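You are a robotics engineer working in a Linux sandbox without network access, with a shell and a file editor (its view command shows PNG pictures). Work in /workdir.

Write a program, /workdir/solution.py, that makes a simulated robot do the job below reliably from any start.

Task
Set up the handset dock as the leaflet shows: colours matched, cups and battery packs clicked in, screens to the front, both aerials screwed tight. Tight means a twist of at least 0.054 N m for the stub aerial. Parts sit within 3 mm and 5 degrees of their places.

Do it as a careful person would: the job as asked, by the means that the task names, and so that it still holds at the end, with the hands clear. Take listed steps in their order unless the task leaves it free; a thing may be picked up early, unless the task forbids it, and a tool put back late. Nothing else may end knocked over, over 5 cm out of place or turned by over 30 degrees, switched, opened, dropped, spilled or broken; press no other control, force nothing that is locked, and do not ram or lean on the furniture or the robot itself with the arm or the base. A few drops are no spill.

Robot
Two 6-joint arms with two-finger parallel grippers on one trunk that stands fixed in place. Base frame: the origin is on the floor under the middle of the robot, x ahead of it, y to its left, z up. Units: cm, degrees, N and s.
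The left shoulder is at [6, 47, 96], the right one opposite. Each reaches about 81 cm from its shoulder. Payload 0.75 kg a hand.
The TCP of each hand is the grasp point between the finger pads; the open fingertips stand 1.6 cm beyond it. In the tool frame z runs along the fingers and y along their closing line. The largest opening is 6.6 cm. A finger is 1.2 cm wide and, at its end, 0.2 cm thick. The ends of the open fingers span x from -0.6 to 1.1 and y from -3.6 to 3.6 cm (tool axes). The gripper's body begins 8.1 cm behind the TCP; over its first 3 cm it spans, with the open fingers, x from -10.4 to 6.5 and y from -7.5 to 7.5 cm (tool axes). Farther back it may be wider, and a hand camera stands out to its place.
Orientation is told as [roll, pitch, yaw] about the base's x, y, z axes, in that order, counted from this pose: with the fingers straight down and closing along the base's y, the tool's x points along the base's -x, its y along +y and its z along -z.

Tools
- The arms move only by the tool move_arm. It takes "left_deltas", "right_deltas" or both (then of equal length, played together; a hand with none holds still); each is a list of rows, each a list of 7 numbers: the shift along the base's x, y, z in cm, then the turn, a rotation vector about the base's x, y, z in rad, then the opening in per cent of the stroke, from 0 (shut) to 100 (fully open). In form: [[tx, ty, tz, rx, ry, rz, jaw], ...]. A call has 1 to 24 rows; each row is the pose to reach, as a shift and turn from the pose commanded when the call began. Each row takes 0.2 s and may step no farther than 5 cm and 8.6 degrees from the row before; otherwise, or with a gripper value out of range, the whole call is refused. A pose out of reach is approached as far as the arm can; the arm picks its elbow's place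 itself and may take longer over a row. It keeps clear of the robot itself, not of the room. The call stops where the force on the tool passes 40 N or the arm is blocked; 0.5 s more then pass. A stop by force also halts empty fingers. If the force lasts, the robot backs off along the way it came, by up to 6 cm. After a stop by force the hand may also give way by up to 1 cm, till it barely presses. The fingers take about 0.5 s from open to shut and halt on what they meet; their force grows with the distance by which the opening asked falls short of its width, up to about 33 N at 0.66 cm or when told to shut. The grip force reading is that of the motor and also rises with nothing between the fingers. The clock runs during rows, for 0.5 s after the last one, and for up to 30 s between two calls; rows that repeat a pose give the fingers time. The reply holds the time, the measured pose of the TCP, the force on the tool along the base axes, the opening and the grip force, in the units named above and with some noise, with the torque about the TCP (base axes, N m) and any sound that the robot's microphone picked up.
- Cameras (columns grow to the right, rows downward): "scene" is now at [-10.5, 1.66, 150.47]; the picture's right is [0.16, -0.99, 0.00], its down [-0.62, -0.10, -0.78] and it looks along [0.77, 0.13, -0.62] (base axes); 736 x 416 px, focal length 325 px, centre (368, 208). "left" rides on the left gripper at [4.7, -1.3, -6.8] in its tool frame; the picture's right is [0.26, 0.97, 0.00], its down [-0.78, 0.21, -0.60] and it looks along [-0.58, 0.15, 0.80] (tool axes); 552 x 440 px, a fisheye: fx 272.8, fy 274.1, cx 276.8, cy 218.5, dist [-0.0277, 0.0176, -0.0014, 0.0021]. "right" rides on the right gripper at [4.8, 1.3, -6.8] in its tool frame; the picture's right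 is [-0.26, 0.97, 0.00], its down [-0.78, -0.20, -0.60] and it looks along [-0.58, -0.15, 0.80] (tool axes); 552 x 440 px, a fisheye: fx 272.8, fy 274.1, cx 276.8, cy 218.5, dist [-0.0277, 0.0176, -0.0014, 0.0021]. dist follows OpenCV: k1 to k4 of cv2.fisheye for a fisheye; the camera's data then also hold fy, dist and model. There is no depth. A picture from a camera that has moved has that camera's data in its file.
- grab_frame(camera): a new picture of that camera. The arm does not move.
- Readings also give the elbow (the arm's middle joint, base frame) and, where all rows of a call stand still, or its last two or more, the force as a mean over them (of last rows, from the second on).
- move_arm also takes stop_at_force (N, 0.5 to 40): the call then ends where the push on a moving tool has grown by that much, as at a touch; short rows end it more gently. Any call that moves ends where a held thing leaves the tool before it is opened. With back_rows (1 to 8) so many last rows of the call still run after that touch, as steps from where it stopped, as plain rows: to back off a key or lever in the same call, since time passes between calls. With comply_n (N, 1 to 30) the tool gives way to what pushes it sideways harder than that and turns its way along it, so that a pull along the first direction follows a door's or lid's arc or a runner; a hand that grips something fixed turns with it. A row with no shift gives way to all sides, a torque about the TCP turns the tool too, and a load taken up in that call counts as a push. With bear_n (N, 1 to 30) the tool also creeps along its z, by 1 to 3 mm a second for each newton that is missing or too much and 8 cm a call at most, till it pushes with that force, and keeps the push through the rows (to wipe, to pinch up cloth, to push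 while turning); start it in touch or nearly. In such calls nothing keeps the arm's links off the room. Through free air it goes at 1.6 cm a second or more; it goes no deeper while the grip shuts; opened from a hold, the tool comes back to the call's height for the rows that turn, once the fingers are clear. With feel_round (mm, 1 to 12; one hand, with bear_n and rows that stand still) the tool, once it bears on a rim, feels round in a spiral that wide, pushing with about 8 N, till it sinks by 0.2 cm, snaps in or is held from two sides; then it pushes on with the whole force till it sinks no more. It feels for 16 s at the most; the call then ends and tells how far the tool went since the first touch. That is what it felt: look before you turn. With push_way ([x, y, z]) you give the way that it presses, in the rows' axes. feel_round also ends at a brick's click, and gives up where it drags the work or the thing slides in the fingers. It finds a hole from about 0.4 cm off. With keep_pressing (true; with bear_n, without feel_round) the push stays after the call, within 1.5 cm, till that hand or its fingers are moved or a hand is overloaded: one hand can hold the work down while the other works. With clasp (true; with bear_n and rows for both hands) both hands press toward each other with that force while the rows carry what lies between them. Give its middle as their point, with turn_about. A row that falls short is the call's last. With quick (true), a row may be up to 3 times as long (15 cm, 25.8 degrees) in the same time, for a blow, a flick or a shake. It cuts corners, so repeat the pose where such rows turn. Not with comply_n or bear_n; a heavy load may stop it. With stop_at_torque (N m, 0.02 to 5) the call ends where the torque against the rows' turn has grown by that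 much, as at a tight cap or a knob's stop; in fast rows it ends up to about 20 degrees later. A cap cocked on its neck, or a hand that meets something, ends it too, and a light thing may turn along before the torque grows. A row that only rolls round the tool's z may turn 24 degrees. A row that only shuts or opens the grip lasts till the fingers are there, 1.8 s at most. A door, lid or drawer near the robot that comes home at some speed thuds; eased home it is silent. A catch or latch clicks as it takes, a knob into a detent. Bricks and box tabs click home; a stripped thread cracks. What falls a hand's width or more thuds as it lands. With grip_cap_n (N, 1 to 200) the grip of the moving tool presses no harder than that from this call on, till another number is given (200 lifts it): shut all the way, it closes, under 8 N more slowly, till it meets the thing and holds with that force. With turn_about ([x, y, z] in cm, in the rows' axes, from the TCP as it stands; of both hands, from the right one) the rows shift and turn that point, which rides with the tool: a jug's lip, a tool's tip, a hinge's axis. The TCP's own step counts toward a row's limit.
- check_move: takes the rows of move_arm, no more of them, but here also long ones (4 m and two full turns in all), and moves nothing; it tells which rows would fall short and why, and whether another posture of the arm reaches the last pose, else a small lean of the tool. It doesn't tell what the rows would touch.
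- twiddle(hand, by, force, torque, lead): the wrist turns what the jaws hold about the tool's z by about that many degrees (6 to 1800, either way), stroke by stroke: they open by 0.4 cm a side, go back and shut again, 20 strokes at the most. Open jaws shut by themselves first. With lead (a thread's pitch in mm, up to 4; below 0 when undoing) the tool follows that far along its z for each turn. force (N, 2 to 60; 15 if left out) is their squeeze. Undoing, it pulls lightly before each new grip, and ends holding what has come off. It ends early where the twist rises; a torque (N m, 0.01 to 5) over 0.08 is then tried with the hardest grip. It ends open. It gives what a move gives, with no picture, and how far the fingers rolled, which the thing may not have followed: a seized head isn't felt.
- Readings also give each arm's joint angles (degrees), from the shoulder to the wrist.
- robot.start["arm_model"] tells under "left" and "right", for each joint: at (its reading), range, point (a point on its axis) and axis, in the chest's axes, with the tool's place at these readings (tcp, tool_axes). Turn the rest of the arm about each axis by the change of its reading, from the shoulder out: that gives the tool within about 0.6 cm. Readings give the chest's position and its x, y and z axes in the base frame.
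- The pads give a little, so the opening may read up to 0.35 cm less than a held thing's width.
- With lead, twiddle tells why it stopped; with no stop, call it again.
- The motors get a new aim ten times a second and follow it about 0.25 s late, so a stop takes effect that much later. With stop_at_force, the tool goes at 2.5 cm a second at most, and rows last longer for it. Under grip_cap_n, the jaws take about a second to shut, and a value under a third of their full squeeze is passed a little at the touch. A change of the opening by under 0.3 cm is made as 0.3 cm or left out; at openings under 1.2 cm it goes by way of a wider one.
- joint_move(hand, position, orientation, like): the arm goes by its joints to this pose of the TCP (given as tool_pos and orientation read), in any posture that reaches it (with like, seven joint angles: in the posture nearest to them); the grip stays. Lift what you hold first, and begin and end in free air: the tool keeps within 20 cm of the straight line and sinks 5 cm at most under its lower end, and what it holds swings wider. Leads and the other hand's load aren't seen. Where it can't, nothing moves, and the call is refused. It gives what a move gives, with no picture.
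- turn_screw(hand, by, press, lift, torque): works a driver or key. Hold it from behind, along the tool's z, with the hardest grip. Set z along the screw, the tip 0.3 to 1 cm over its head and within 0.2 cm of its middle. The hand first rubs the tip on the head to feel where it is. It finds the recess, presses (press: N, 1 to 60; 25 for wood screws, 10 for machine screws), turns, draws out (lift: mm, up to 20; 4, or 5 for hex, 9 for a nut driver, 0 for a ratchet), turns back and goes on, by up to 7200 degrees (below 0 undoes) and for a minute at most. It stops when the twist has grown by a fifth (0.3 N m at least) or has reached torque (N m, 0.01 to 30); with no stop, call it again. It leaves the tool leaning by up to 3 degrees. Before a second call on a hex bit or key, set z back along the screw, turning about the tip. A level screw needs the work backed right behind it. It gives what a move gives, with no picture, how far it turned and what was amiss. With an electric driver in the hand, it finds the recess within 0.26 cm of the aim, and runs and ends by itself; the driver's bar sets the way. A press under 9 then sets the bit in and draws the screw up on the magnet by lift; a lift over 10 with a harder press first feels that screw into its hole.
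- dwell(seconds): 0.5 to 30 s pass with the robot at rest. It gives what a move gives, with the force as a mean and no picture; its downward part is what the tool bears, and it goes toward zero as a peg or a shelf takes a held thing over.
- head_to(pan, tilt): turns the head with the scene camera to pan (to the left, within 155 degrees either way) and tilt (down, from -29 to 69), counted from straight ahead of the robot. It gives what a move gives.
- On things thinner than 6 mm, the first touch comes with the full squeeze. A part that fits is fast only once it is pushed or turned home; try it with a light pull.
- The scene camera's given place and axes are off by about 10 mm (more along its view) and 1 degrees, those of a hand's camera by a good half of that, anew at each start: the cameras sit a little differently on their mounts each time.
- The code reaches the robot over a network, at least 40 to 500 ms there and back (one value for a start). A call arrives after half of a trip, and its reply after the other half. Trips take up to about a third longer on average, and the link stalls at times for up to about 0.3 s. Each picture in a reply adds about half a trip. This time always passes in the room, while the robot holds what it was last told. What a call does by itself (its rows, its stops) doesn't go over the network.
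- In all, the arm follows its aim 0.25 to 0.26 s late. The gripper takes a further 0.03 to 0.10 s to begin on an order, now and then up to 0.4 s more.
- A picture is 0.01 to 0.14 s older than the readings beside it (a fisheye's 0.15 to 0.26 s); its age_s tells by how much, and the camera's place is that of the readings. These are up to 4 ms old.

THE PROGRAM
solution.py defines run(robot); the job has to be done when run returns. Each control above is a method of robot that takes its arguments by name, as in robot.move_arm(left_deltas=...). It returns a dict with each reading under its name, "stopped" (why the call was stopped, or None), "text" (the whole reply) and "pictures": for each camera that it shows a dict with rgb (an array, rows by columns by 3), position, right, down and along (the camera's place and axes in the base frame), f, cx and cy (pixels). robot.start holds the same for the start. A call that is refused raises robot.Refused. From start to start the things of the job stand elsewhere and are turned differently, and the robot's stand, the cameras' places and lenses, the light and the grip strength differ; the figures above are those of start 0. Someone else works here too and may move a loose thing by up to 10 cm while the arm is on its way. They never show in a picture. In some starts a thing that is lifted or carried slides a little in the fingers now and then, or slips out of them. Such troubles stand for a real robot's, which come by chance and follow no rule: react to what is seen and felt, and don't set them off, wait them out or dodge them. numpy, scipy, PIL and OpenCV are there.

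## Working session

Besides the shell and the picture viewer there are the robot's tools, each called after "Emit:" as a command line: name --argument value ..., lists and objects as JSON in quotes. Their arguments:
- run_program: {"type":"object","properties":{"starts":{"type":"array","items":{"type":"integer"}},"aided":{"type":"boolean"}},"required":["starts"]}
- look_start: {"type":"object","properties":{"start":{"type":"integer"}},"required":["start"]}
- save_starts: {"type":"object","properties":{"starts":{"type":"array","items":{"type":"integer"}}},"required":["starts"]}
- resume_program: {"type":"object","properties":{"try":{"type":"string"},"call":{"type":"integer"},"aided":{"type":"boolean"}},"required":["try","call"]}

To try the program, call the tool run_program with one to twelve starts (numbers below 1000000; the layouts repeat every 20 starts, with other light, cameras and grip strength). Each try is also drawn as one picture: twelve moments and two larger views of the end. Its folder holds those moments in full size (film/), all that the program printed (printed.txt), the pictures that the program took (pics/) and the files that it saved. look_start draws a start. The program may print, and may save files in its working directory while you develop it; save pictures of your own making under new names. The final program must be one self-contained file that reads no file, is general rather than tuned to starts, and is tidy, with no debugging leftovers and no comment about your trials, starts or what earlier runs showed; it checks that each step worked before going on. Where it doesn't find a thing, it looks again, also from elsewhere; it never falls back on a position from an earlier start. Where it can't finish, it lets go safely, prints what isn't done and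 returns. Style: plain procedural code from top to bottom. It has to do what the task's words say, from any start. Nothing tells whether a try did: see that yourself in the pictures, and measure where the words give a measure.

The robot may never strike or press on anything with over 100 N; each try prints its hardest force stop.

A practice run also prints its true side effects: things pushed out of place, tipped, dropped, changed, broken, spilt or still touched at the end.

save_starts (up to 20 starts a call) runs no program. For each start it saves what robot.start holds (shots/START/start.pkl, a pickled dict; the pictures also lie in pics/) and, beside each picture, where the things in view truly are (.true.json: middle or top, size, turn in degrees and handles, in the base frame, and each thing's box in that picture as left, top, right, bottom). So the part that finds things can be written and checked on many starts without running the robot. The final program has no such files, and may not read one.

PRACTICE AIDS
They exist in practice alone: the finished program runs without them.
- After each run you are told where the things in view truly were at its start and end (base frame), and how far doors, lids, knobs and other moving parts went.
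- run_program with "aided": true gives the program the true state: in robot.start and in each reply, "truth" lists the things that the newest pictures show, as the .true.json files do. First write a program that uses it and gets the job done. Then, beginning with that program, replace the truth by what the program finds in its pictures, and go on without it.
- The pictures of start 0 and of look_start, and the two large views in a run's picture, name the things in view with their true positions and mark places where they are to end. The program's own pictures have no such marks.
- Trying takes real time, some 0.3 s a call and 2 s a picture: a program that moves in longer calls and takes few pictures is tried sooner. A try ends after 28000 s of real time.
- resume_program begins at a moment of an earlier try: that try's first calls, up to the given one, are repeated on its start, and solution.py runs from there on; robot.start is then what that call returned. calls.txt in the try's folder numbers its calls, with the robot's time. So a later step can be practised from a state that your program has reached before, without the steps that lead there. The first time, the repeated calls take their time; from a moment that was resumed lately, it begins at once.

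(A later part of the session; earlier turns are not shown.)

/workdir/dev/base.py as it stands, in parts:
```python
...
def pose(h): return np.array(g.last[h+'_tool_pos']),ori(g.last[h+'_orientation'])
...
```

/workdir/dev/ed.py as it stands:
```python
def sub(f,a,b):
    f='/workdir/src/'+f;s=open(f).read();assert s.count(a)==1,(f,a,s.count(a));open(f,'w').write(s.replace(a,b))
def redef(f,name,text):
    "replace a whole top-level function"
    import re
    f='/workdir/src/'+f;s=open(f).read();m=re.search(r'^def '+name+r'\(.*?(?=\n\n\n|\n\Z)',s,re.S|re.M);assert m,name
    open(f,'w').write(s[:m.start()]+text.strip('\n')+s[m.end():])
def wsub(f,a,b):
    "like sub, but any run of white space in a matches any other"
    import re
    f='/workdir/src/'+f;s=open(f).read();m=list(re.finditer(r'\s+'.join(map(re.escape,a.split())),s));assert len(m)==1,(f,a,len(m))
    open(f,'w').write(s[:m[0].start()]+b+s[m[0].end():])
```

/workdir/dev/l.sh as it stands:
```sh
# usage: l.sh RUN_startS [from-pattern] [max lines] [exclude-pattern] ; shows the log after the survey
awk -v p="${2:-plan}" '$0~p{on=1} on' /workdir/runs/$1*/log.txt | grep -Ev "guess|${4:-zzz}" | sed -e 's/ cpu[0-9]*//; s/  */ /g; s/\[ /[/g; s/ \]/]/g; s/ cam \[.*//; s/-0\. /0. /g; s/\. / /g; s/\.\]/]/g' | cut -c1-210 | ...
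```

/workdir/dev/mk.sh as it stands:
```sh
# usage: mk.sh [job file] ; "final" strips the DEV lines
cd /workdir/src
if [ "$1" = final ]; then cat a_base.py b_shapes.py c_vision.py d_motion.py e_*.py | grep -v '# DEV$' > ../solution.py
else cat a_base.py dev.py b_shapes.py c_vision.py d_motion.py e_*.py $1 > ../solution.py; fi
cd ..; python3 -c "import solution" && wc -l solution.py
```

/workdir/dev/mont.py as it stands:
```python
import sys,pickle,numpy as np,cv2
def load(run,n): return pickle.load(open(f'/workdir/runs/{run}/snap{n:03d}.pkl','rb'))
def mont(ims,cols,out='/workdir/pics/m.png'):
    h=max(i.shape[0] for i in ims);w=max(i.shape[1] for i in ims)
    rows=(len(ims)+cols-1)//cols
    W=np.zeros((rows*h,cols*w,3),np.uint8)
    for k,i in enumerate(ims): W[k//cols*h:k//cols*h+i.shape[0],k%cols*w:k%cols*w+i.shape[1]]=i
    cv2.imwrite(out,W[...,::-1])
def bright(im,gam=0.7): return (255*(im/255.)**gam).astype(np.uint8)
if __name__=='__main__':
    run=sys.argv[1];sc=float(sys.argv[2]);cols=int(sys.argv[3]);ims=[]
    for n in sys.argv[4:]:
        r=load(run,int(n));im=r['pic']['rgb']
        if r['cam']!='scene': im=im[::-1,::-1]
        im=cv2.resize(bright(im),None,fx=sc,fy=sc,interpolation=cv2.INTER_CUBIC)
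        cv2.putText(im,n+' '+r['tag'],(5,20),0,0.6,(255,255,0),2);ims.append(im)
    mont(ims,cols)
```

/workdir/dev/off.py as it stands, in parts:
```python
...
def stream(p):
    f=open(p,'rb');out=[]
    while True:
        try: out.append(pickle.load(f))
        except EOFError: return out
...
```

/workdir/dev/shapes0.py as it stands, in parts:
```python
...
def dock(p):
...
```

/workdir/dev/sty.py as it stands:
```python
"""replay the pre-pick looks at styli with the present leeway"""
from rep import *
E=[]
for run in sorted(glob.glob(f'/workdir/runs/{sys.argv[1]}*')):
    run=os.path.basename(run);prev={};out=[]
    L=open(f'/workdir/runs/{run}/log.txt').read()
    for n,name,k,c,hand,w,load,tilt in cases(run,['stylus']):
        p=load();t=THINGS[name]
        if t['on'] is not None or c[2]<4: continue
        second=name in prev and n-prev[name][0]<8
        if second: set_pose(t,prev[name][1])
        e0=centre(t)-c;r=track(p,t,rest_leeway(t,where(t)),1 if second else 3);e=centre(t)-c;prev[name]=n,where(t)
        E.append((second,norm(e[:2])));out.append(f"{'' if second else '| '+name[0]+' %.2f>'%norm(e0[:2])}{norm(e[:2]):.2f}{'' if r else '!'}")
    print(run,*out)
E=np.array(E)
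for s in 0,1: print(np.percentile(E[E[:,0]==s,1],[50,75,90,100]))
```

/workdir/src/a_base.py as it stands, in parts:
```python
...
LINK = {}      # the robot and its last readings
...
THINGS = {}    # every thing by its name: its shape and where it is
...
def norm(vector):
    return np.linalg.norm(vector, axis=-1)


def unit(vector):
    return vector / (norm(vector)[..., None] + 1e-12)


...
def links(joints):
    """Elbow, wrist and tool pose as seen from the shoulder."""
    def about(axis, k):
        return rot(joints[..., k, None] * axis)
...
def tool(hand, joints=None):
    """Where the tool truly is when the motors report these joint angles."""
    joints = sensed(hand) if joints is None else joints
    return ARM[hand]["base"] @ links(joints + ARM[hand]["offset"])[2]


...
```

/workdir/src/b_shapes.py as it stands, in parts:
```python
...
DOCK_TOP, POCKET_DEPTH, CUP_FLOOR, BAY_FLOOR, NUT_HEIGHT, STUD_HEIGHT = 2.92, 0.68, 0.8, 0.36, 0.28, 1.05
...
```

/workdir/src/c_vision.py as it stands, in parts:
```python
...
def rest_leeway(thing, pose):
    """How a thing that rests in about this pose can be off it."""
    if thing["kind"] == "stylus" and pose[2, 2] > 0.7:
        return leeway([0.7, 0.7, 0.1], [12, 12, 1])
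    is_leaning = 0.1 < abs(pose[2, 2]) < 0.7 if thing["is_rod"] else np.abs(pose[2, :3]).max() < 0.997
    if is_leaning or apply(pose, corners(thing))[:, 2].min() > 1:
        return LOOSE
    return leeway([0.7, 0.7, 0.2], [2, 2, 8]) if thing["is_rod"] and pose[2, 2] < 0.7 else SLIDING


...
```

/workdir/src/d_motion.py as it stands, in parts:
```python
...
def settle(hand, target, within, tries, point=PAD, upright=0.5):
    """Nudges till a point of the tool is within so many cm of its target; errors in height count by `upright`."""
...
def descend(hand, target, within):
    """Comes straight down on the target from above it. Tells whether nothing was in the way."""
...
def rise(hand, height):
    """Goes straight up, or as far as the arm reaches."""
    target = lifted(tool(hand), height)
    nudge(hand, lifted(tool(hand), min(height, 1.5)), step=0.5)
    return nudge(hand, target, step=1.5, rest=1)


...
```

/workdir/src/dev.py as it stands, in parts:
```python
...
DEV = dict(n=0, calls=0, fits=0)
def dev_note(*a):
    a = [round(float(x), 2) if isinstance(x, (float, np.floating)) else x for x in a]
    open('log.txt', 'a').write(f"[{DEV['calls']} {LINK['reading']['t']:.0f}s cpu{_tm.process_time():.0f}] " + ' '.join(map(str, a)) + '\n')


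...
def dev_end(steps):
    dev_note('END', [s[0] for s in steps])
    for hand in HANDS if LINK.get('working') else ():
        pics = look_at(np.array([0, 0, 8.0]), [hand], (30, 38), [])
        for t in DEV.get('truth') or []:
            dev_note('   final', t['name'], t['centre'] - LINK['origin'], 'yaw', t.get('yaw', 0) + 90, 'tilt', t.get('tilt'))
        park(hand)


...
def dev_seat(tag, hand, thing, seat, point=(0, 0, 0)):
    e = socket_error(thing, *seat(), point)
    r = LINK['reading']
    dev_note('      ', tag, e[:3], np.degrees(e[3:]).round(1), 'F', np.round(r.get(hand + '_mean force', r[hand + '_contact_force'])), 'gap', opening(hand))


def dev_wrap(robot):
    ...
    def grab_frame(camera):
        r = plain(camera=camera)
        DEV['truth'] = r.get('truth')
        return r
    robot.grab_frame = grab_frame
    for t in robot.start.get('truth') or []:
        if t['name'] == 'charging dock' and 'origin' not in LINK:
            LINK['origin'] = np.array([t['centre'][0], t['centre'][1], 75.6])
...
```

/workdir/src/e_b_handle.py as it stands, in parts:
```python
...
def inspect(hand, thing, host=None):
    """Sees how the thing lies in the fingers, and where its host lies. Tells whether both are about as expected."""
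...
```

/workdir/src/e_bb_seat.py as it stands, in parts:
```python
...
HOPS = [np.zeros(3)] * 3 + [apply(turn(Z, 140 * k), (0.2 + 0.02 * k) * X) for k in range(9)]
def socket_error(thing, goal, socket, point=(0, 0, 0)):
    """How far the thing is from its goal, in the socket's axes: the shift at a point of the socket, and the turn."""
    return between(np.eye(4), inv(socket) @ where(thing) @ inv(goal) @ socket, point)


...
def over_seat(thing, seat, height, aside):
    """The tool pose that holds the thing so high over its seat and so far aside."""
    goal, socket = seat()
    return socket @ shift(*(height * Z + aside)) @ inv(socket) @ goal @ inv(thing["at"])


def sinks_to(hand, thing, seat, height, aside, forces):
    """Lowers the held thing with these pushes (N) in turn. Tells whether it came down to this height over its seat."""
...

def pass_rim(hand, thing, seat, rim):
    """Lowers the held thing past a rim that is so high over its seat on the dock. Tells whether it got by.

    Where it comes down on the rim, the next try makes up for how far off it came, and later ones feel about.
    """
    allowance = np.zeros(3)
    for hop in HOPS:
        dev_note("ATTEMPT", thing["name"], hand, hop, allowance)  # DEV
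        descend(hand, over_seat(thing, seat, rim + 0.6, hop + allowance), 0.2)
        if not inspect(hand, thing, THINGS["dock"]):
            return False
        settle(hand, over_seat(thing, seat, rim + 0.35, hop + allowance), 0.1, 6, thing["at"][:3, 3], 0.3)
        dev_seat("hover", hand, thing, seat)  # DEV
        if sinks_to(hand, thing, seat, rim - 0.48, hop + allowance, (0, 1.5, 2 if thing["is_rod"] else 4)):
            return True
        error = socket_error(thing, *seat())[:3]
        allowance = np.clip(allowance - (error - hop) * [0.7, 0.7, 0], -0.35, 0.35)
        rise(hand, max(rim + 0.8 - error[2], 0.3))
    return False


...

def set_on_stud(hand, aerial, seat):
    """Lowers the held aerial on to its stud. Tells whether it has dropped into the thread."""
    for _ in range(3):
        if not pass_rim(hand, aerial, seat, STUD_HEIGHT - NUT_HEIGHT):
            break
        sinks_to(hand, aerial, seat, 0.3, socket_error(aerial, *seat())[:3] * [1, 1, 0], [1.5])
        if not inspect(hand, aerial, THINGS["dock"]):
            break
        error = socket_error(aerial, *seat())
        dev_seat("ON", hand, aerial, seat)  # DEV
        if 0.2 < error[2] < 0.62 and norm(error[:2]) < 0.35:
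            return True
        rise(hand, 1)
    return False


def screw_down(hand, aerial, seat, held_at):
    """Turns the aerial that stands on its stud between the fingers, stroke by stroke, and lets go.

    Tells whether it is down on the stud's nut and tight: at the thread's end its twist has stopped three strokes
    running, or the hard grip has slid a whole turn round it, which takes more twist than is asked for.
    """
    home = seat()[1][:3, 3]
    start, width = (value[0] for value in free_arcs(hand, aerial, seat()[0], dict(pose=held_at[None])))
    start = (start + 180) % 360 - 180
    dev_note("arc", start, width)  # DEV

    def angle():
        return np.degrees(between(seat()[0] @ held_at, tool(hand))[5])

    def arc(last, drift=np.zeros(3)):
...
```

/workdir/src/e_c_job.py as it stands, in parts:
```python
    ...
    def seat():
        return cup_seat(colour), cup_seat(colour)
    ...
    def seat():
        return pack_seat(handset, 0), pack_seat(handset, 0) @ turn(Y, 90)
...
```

```bash
cd /workdir/dev; python3 - <<'E'
from ed import *
redef('c_vision.py','leeway','''
def leeway(place, angle, axes=np.eye(3), pivot=np.zeros(3)):
    """The weights that hold a pose to its place (cm) and turn (degrees) along these axes, at a pivot off its middle."""
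    lever = np.eye(6)
    lever[:3, 3:] = np.cross(np.eye(3), pivot).T
    blocks = (axes / (np.ones(3) * spread) ** 2 @ axes.T for spread in (place, np.radians(angle)))
    return lever.T @ block_diag(*blocks) @ lever
''')
sub('c_vision.py','return leeway([0.7, 0.7, 0.1], [12, 12, 1])','return leeway([0.2, 0.2, 0.1], [12, 12, 1], pivot=-3.7 * pose[:3, 2])')
E
cd ..; sh dev/mk.sh; cd dev; python3 sty.py 029; grep -h "stylus False" ../runs/029_*/log.txt | sort | awk '{$1=$1};1' | tr '\n' ';'
```

```text
2301 solution.py
029_start120 | g 0.49>0.17 0.23 | y 0.49>0.15 0.15 | b 0.56>0.10 0.25
029_start122 | g 0.52>0.15 0.16 | y 0.50>0.18 0.11 | b 0.50>0.11 0.09
029_start123 | g 0.47>0.13 0.13 | y 0.48>0.14 0.17 | b 0.49>0.09 0.15
029_start126 | g 0.46>0.13 0.09 | y 0.49>0.15 0.12 | b 0.53>0.17 0.07 0.08 0.12
029_start127 | g 0.47>0.22 0.30 | y 0.60>0.10 0.15 0.27 | b 0.61>0.12 0.19
029_start128 | g 0.42>0.19 0.12 | y 0.50>0.15 0.11 | b 0.52>0.15 0.14
029_start129 | g 0.49>0.15 0.16 | y 0.82>0.24 0.11 | b 0.21>0.38 0.25 0.16
029_start131 | g 0.47>0.11 0.17 | y 0.49>0.11 0.23 | b 0.51>0.16 0.15
029_start132 | g 0.39>0.16 0.16 | y 0.38>0.23 0.23 | b 0.45>0.29 0.28
029_start134
029_start137 | g 0.47>0.17 0.12 | y 0.46>0.20 0.20 | b 0.47>0.24 0.22
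029_start138 | g 0.55>0.05 0.04 | y 0.53>0.07 0.15 | b 0.57>0.14 0.08
[0.15 0.18 0.24 0.38]
[0.15 0.2  0.25 0.3 ]
blue stylus False [-10.15 -35.54 5.45];blue stylus False [-10.21 -35.92 5.4 ];blue stylus False [-10.23 -35.93 5.42];blue stylus False [-10.23 -35.97 5.46];blue stylus False [-10.26 -35.95 5.48];blue stylus False [-10.27 -35.94 5.47];blue stylus False [-10.33 -35.96 5.42];blue stylus False [-10.38 -35.98 5.45];blue stylus False [-10.41 -35.88 5.47];blue stylus False [-10.44 -35.86 5.46];green stylus False [-10.19 -24.85 5.43];green stylus False [-10.21 -24.93 5.4 ];green stylus False [-10.24 -24.96 5.38];green stylus False [-10.25 -24.88 5.44];green stylus False [-10.25 -24.9 5.43];green stylus False [-10.26 -24.9 5.39];green stylus False [-10.26 -24.93 5.42];green stylus False [-10.28 -24.88 5.4 ];green stylus False [-10.31 -24.96 5.39];green stylus False [-10.34 -24.82 5.41];green stylus False [-10.37 -24.83 5.43];green stylus False [-10.39 -24.84 5.42];yellow stylus False [-10.16 -30.45 5.42];yellow stylus False [-10.21 -30.41 5.41];yellow stylus False [-10.21 -30.43 5.41];yellow stylus False [-10.22 -30.69 5.46];yellow stylus False [-10.25 -30.43 5.46];yellow stylus False [-10.26 -30.42 5.44];yellow stylus False [-10.26 -30.42 5.46];yellow stylus False [-10.27 -30.43 5.43];yellow stylus False [-10.3 -30.39 5.42];yellow stylus False [-10.33 -30.51 5.4 ];yellow stylus False [-10.35 -30.4 5.42];yellow stylus False [-10.41 -30.34 5.44];
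```

```bash
cd /workdir/dev; cat > on2.py <<'E'
import re
from off import *
v=lambda s:np.array(s.split(),float)
for d in sorted(sum([glob.glob(f'/workdir/runs/{a}_start*') for a in sys.argv[1:]],[])):
    C={c['n']:c for c in stream(d+'/calls.pkl')};act=False;out=[]
    for l in open(d+'/log.txt'):
        if 'plan aerial' in l: out=[];z0=None
        if 'ATTEMPT aerial' in l: act=True;out.append('|')
        m=re.match(r'\[(\d+) .*lower 0\.\d\d \S+ \[(.*?)\]',l)
        if m and act:
            z=links(C[int(m[1])]['q'])[2][2,3];z0=z if z0 is None else z0;out.append(f'{100*(z0-z):.0f}')
        if ' ON [' in l: out.append('ON')
        if '] arc' in l and act:
            act=False
            if len(out)>5: print(d.split('/')[-1],*out)
E
python3 on2.py 027 028 029
```

```text
027_start61 | 0 1 1 | 37 38 ON
027_start62 | 0 5 38 38 ON
027_start62 | 0 -0 -0 | 0 1 1 | 5 38 ON | 3 4 ON
027_start64 | 0 0 -0 | -3 -3 -3 | -2 -2 -2 | -3 -2 -2 | 19 36 ON
027_start65 | 0 -1 -0 | 1 -0 0 | 2 2 3 | 3 2 4 | 12 43 44 ON
027_start71 | 0 3 5 | 4 35 36 ON
027_start71 | 0 1 1 | 20 40 43 ON
027_start73 | 0 1 1 | -1 0 37 37 ON
027_start74 | 0 3 31 31 ON
027_start74 | 0 0 -1 | 38 39 ON
027_start75 | 0 0 1 | 7 38 39 ON
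028_start77 | 0 -0 -0 | 37 37 ON
028_start82 | 0 1 5 | 7 8 8 | 12 12 12 | 23 54 55 ON
029_start120 | 0 1 1 | 40 41 42 | 9 10 10 | 14 51 52 52 ON | 13 15 15 | 17 16 17 | 56 58 56 ON
029_start123 | 0 5 36 36 ON
029_start123 | 0 1 1 | 7 37 37 ON
029_start126 | 0 1 -0 | 22 39 40 ON
029_start128 | 0 -0 -0 | 39 39 ON
029_start128 | 0 1 1 | 6 38 38 ON
029_start129 | 0 1 1 | 6 12 43 41 ON
029_start132 | 0 0 0 | 27 37 ON
029_start138 | 0 1 -0 | 5 38 38 ON
```

```bash
cd /workdir/dev; python3 - <<'E'
from ed import *
redef('e_bb_seat.py','pass_rim','''
def hover(hand, thing, seat, rim, aside):
    """Holds the thing just over a rim that is so high over its seat on the dock. Tells whether all looks right."""
    descend(hand, over_seat(thing, seat, rim + 0.6, aside), 0.2)
    if not inspect(hand, thing, THINGS["dock"]):
        return False
    settle(hand, over_seat(thing, seat, rim + 0.35, aside), 0.1, 6, thing["at"][:3, 3], 0.3)
    dev_seat("hover", hand, thing, seat)  # DEV
    return True


def pass_rim(hand, thing, seat, rim):
    """Lowers the held thing past a rim that is so high over its seat on the dock. Tells whether it got by.

    Where it comes down on the rim, the next go makes up for how far off it came, and later ones feel about.
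    """
    allowance = np.zeros(3)
    for hop in HOPS:
        dev_note("ATTEMPT", thing["name"], hand, hop, allowance)  # DEV
        if not hover(hand, thing, seat, rim, hop + allowance):
            return False
        if sinks_to(hand, thing, seat, rim - 0.48, hop + allowance, (0, 1.5, 2 if thing["is_rod"] else 4)):
            return True
        error = socket_error(thing, *seat())[:3]
        allowance = np.clip(allowance - (error - hop) * [0.7, 0.7, 0], -0.35, 0.35)
        rise(hand, max(rim + 0.8 - error[2], 0.3))
    return False
''')
redef('e_bb_seat.py','set_on_stud','''
def set_on_stud(hand, aerial, seat):
    """Feels the stud's top with the edge of the held aerial's foot, then lowers the aerial on to it.

    Tells whether it has sunk below that top, into the thread.
    """
    top = STUD_HEIGHT - NUT_HEIGHT
    for side in (1, -1, 1, -1):
        aside = 0.5 * side * unit(tool(hand)[:3, 1] @ seat()[1][:3, :3] * [1, 1, 0])
        if not hover(hand, aerial, seat, top, aside):
            break
        for force in (0, 1.5):
            sinks_to(hand, aerial, seat, top - 0.48, aside, [force])
        felt, level = socket_error(aerial, *seat())[2], LINK["reading"][hand + "_tool_pos"][2]
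        dev_note("FELT", felt, level)  # DEV
        rise(hand, 0.8)
        if abs(felt - top) > 0.37:
            continue
        if not pass_rim(hand, aerial, seat, felt):
            break
        sinks_to(hand, aerial, seat, felt - 0.5, socket_error(aerial, *seat())[:3] * [1, 1, 0], [1.5])
        if not inspect(hand, aerial, THINGS["dock"]):
            break
        drop = level - LINK["reading"][hand + "_tool_pos"][2]
        dev_seat(f"drop {drop:.2f} ON", hand, aerial, seat)  # DEV
        if 0.22 < drop < 0.65 and norm(socket_error(aerial, *seat())[:2]) < 0.35:
            return True
        rise(hand, 1)
    return False
''')
sub('dev.py',"t['centre'] - LINK['origin'], 'yaw', t.get('yaw', 0)","t['centre'] - LINK.get('origin', np.zeros(3)), 'yaw', t.get('yaw', 0)")
sub('dev.py',"""        DEV['truth'] = r.get('truth')
""","""        DEV['truth'] = r.get('truth')
        for t in DEV['truth'] or []:
            if t['name'] == 'charging dock' and 'origin' not in LINK:
                LINK['origin'] = np.array([t['centre'][0], t['centre'][1], 75.6])
""")
E
cd ..; sh dev/mk.sh
f() { sed -n "/$2/,/$3/p" runs/029_start$1/log.txt | sed 's/  */ /g; s/ cpu[0-9]*//; s/\[ /[/g' | awk '/TRUTH/{k=$1 $4; if(k==p) next; p=k} {print}' | grep -vE " fit |guess|rough|TRUTH dock|push |down " | cut -c1-190; }; f 127 "DONE the blue handset$" "DONE the yellow handset$" | sed -n '18,80p'
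```

```text
2325 solution.py
[484 856s] TRUTH yellow handset [0.1 29.9 5.7] mine-true [-0.05 0.15 0.05] yaw 60.0 tilt 1
[492 866s] plan yellow handset left total 2.64 pick 0.02 place 0.13 to [-12.5 6. 6.51] [0. 0. 1.] grasp [-0.02 0. 6.99] dir [-0.13 -0.22 -0.97] [-0. -0.97 -0.26] [-28. 46. 100. -104. 61. 146
[494 871s] TRUTH yellow handset [0.1 29.9 1.3] mine-true [-0.05 0.07 0.03] yaw 60.0 tilt 0
[498 875s] TRUTH yellow handset [0.1 29.9 1.3] mine-true [-0.05 0.05 0.03] yaw 60.0 tilt 0
[502 882s] !! move_arm stopped in row 4 (left hand): the held thing left the tool; the commanded pose is now the measured one ['stopped in row 4 (left hand): the held thing left the tool; th
[502 882s] ASIDE yellow handset 0.0
[502 882s] FORGET yellow handset
[507 891s] DOCK [0.05 -0.02 0. -0. -0. -0. ]
[507 891s] FORGET yellow handset
[511 902s] FOUND yellow handset [-0.03 29.86] 0.48 [-0.03 29.86 1.33] [1. -0. -0.]
[511 902s] plan yellow handset left total 2.65 pick 0.07 place 0.09 to [-12.5 6. 6.51] [0. 0. 1.] grasp [-0.02 0. 6.99] dir [-0.25 -0.43 -0.87] [-0. -0.87 -0.5 ] [-31. 40. 99. -88. 48. -49.]
[514 916s] TRUTH yellow handset [0. 29.9 1.3] mine-true [-0.04 0.11 0.03] yaw 60.0 tilt 0
[517 919s] TRUTH yellow handset [0. 29.9 1.3] mine-true [-0.05 0.1 0.03] yaw 60.0 tilt 0
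[525 938s] TRUTH yellow handset [-12.5 5.9 14.6] mine-true [-0.01 0.06 0.09] yaw -90.0 tilt 90
[535 952s] plan yellow handset right total 0.49 pick 0.06 place 0.23 to [0.04 -9.01 9.56] [0. -0. 1.] grasp [0.01 0. 6.99] dir [0. 0.71 -0.71] [0.71 -0. -0.71] [47. 44. 71. -48. 41. 78.]
[540 966s] TRUTH yellow handset [-12.4 5.9 6.5] mine-true [0.04 0.07 0.01] yaw 270.0 tilt 90
[545 972s] TRUTH yellow handset [-12.4 5.9 6.5] mine-true [0. 0. 0.01] yaw 270.0 tilt 90
[554 988s] TRUTH yellow handset [-0.2 -9.2 16.5] mine-true [-0.06 0.17 0.16] yaw 181.0 tilt 94
[554 988s] ATTEMPT yellow handset right [0. 0. 0.] [0. 0. 0.]
[558 993s] TRUTH yellow handset [-0.1 -9.2 14. ] mine-true [-0.01 0.18 -0.02] yaw 180.0 tilt 89
[562 998s] hover [-0.05 -0.05 3.7 ] [-0.1 0.2 -0.2] F [-8. -9. -2.] gap 5.14
[563 999s] lower 2.92 0 [0.07 0.17 3.2 ] [0.2 -0.1 0.2] F [1. 1. 1.] gap 5.14
[564 1000s] lower 1.93 0 [0.37 0.19 3.16] [0.1 -0.9 0.7] F [-2. -1. 8.] gap 5.14
[565 1001s] lower 1.93 3 [0.46 0.2 3.11] [0.3 -1.1 0.4] F [-1. 1. 11.] gap 5.14
[566 1003s] lower 1.93 7 [-0.02 0.02 1.62] [-0.1 0.3 0.3] F [0. 1. 8.] gap 5.14
[567 1004s] lower 0.97 0 [0.38 0.03 1.4 ] [-0.2 -0.5 0.4] F [-3. -4. 3.] gap 5.14
[568 1005s] lower 0.97 3 [0.4 0.05 1.37] [-0.2 -0.5 0.4] F [-1. -1. 5.] gap 5.14
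[569 1006s] lower 0.97 7 [0.42 0.06 1.34] [-0.4 -0.7 0.7] F [2. -0. 9.] gap 5.14
[571 1009s] ATTEMPT yellow handset right [0. 0. 0.] [0. 0. 0.]
[573 1010s] TRUTH yellow handset [-0.1 -9.2 13.6] mine-true [-0.07 0.13 0.12] yaw 178.0 tilt 93
[576 1014s] hover [-0.06 0.06 3.82] [0.3 0.1 0.1] F [-4. -6. -1.] gap 5.14
[577 1016s] lower 2.92 0 [0.1 0.04 3.28] [0.1 -0.2 -0.2] F [-0. -0. 2.] gap 5.14
[578 1017s] lower 2.92 1.5 [0.1 0.14 3.19] [-0.1 -0.6 0.2] F [2. 3. 5.] gap 5.14
[579 1018s] lower 1.93 0 [0.27 0.13 3.15] [-0.3 -1. 0.5] F [-10. -9. 8.] gap 5.14
[580 1019s] lower 1.93 3 [0.15 0.01 1.68] [-0.1 -0. 0.1] F [-0. 1. 4.] gap 5.14
[581 1020s] lower 0.97 0 [0.38 0.06 1.54] [0.1 -0.6 -0. ] F [-0. -0. 3.] gap 5.14
[582 1022s] lower 0.97 3 [0.39 0.09 1.47] [-0. -0.7 0.3] F [2. 3. 7.] gap 5.14
[583 1023s] lower 0.97 7 [0.4 0.1 1.43] [-0.2 -0.8 0.5] F [1. 0. 10.] gap 5.14
[585 1026s] ATTEMPT yellow handset right [0. 0. 0.] [0. 0. 0.]
[587 1027s] TRUTH yellow handset [-0.1 -9. 13.8] mine-true [-0.03 0.11 -0.01] yaw 178.0 tilt 93
[589 1030s] hover [-0. 0. 3.87] [0.1 -0.2 0.3] F [3. 3. -0.] gap 5.14
[590 1031s] lower 2.92 0 [0.14 0.12 3.39] [0.4 -0.4 0. ] F [0. -0. 1.] gap 5.14
[591 1032s] lower 2.92 1.5 [0.01 0.1 3.12] [0.3 -0.1 -0.1] F [1. 2. 2.] gap 5.14
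[592 1034s] lower 1.93 0 [0.27 0.11 3.1 ] [0.2 -0.9 0.1] F [-8. -6. 7.] gap 5.14
[593 1035s] lower 1.93 3 [0.02 0.02 1.67] [-0. 0.3 -0. ] F [-0. 1. 3.] gap 5.14
[594 1036s] lower 0.97 0 [0.22 0.04 1.59] [0. -0.2 -0. ] F [-3. -3. 4.] gap 5.14
[595 1037s] lower 0.97 3 [0.28 0.06 1.52] [-0.4 -0.6 0.3] F [-4. -1. 8.] gap 5.14
[596 1039s] lower 0.97 7 [0.29 0.05 1.48] [-0.5 -0.7 0.4] F [-4. -5. 11.] gap 5.14
[598 1042s] ASIDE yellow handset 5.14
[601 1052s] TRUTH yellow handset [-12.6 0. 7.5] mine-true [0.06 0.07 0.12] yaw 90.0 tilt 177
[615 1073s] DOCK [0.07 0.1 0. -0. 0. 0. ]
[615 1073s] plan yellow handset right total 0.49 pick 0.06 place 0.23 to [0.08 -8.89 9.56] [-0. -0. 1.] grasp [0.01 0. 6.99] dir [0. 0.71 -0.71] [0.71 0. -0.71] [47. 44. 72. -48. 41. -102.]
[618 1080s] TRUTH yellow handset [-12.4 0.1 2.7] mine-true [0.03 -0.01 0.05] yaw 90.0 tilt 176
[623 1086s] TRUTH yellow handset [-12.4 0.1 2.7] mine-true [0.04 0.01 0.05] yaw 90.0 tilt 176
[630 1101s] TRUTH yellow handset [-0.1 -9.1 17.2] mine-true [-0.02 0.19 0.08] yaw 180.0 tilt 91
[630 1101s] ATTEMPT yellow handset right [0. 0. 0.] [0. 0. 0.]
[633 1104s] TRUTH yellow handset [0. -9.1 13.9] mine-true [-0.07 0.21 0.08] yaw 180.0 tilt 90
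[634 1106s] hover [-0.03 0.05 3.77] [0.2 0.3 -0.1] F [2. 1. 2.] gap 5.14
[635 1107s] lower 2.92 0 [-0.08 0.08 2.97] [0.2 0.3 -0. ] F [2. 1. 2.] gap 5.14
[636 1108s] lower 1.93 0 [0.11 0.07 1.96] [0.1 0. 0.3] F [1. 2. 2.] gap 5.14
[637 1110s] lower 0.97 0 [0.08 0.15 0.99] [0.1 -0. 0.1] F [2. 2. 0.] gap 5.14
[638 1111s] lower 0.00 0 [0.08 0.19 0.01] [0.1 -0. 0.4] F [-1. 0. 2.] gap 5.14
[639 1112s] lower 0.00 4 [0.05 0.19 -0.02] [0.2 -0.1 0.2] F [-1. -2. 5.] gap 5.14
```

```bash
cd /workdir; ls; wc -l src/*.py solution.py; cat dev/mk.sh; diff -r keep/src_b029 src
```

```text
dev
keep
pics
runs
shots
solution.py
src
start0
summ.py
   162 src/a_base.py
   226 src/b_shapes.py
   485 src/c_vision.py
   425 src/d_motion.py
   119 src/dev.py
   166 src/e_a_plan.py
   270 src/e_b_handle.py
   197 src/e_bb_seat.py
   275 src/e_c_job.py
    68 src/x_stress.py
  2325 solution.py
  4718 total
# usage: mk.sh [job file] ; "final" strips the DEV lines
cd /workdir/src
if [ "$1" = final ]; then cat a_base.py b_shapes.py c_vision.py d_motion.py e_*.py | grep -v '# DEV$' > ../solution.py
else cat a_base.py dev.py b_shapes.py c_vision.py d_motion.py e_*.py $1 > ../solution.py; fi
cd ..; python3 -c "import solution" && wc -l solution.py
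diff -r keep/src_b029/c_vision.py src/c_vision.py
192,194c192,197
< def leeway(place, angle, axes=np.eye(3)):
<     """The weights that hold a pose to its expected place (cm) and turn (degrees) along these axes."""
<     return block_diag(*(axes / (np.ones(3) * spread) ** 2 @ axes.T for spread in (place, np.radians(angle))))
---
> def leeway(place, angle, axes=np.eye(3), pivot=np.zeros(3)):
>     """The weights that hold a pose to its place (cm) and turn (degrees) along these axes, at a pivot off its middle."""
>     lever = np.eye(6)
>     lever[:3, 3:] = np.cross(np.eye(3), pivot).T
>     blocks = (axes / (np.ones(3) * spread) ** 2 @ axes.T for spread in (place, np.radians(angle)))
>     return lever.T @ block_diag(*blocks) @ lever
342c345
<         return leeway([0.7, 0.7, 0.1], [12, 12, 1])
---
>         return leeway([0.2, 0.2, 0.1], [12, 12, 1], pivot=-3.7 * pose[:3, 2])
diff -r keep/src_b029/dev.py src/dev.py
64c64
<             dev_note('   final', t['name'], t['centre'] - LINK['origin'], 'yaw', t.get('yaw', 0) + 90, 'tilt', t.get('tilt'))
---
>             dev_note('   final', t['name'], t['centre'] - LINK.get('origin', np.zeros(3)), 'yaw', t.get('yaw', 0) + 90, 'tilt', t.get('tilt'))
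103a104,106
>         for t in DEV['truth'] or []:
>             if t['name'] == 'charging dock' and 'origin' not in LINK:
>                 LINK['origin'] = np.array([t['centre'][0], t['centre'][1], 75.6])
diff -r keep/src_b029/e_bb_seat.py src/e_bb_seat.py
84a85,94
> def hover(hand, thing, seat, rim, aside):
>     """Holds the thing just over a rim that is so high over its seat on the dock. Tells whether all looks right."""
>     descend(hand, over_seat(thing, seat, rim + 0.6, aside), 0.2)
>     if not inspect(hand, thing, THINGS["dock"]):
>         return False
>     settle(hand, over_seat(thing, seat, rim + 0.35, aside), 0.1, 6, thing["at"][:3, 3], 0.3)
>     dev_seat("hover", hand, thing, seat)  # DEV
>     return True
> 
> 
88c98
<     Where it comes down on the rim, the next try makes up for how far off it came, and later ones feel about.
---
>     Where it comes down on the rim, the next go makes up for how far off it came, and later ones feel about.
93,94c103
<         descend(hand, over_seat(thing, seat, rim + 0.6, hop + allowance), 0.2)
<         if not inspect(hand, thing, THINGS["dock"]):
---
>         if not hover(hand, thing, seat, rim, hop + allowance):
96,97d104
<         settle(hand, over_seat(thing, seat, rim + 0.35, hop + allowance), 0.1, 6, thing["at"][:3, 3], 0.3)
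<         dev_seat("hover", hand, thing, seat)  # DEV
121,123c128,144
<     """Lowers the held aerial on to its stud. Tells whether it has dropped into the thread."""
<     for _ in range(3):
<         if not pass_rim(hand, aerial, seat, STUD_HEIGHT - NUT_HEIGHT):
---
>     """Feels the stud's top with the edge of the held aerial's foot, then lowers the aerial on to it.
> 
>     Tells whether it has sunk below that top, into the thread.
>     """
>     top = STUD_HEIGHT - NUT_HEIGHT
>     for side in (1, -1, 1, -1):
>         aside = 0.5 * side * unit(tool(hand)[:3, 1] @ seat()[1][:3, :3] * [1, 1, 0])
>         if not hover(hand, aerial, seat, top, aside):
>             break
>         for force in (0, 1.5):
>             sinks_to(hand, aerial, seat, top - 0.48, aside, [force])
>         felt, level = socket_error(aerial, *seat())[2], LINK["reading"][hand + "_tool_pos"][2]
>         dev_note("FELT", felt, level)  # DEV
>         rise(hand, 0.8)
>         if abs(felt - top) > 0.37:
>             continue
>         if not pass_rim(hand, aerial, seat, felt):
125c146
<         sinks_to(hand, aerial, seat, 0.3, socket_error(aerial, *seat())[:3] * [1, 1, 0], [1.5])
---
>         sinks_to(hand, aerial, seat, felt - 0.5, socket_error(aerial, *seat())[:3] * [1, 1, 0], [1.5])
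128,130c149,151
<         error = socket_error(aerial, *seat())
<         dev_seat("ON", hand, aerial, seat)  # DEV
<         if 0.2 < error[2] < 0.62 and norm(error[:2]) < 0.35:
---
>         drop = level - LINK["reading"][hand + "_tool_pos"][2]
>         dev_seat(f"drop {drop:.2f} ON", hand, aerial, seat)  # DEV
>         if 0.22 < drop < 0.65 and norm(socket_error(aerial, *seat())[:2]) < 0.35:
```

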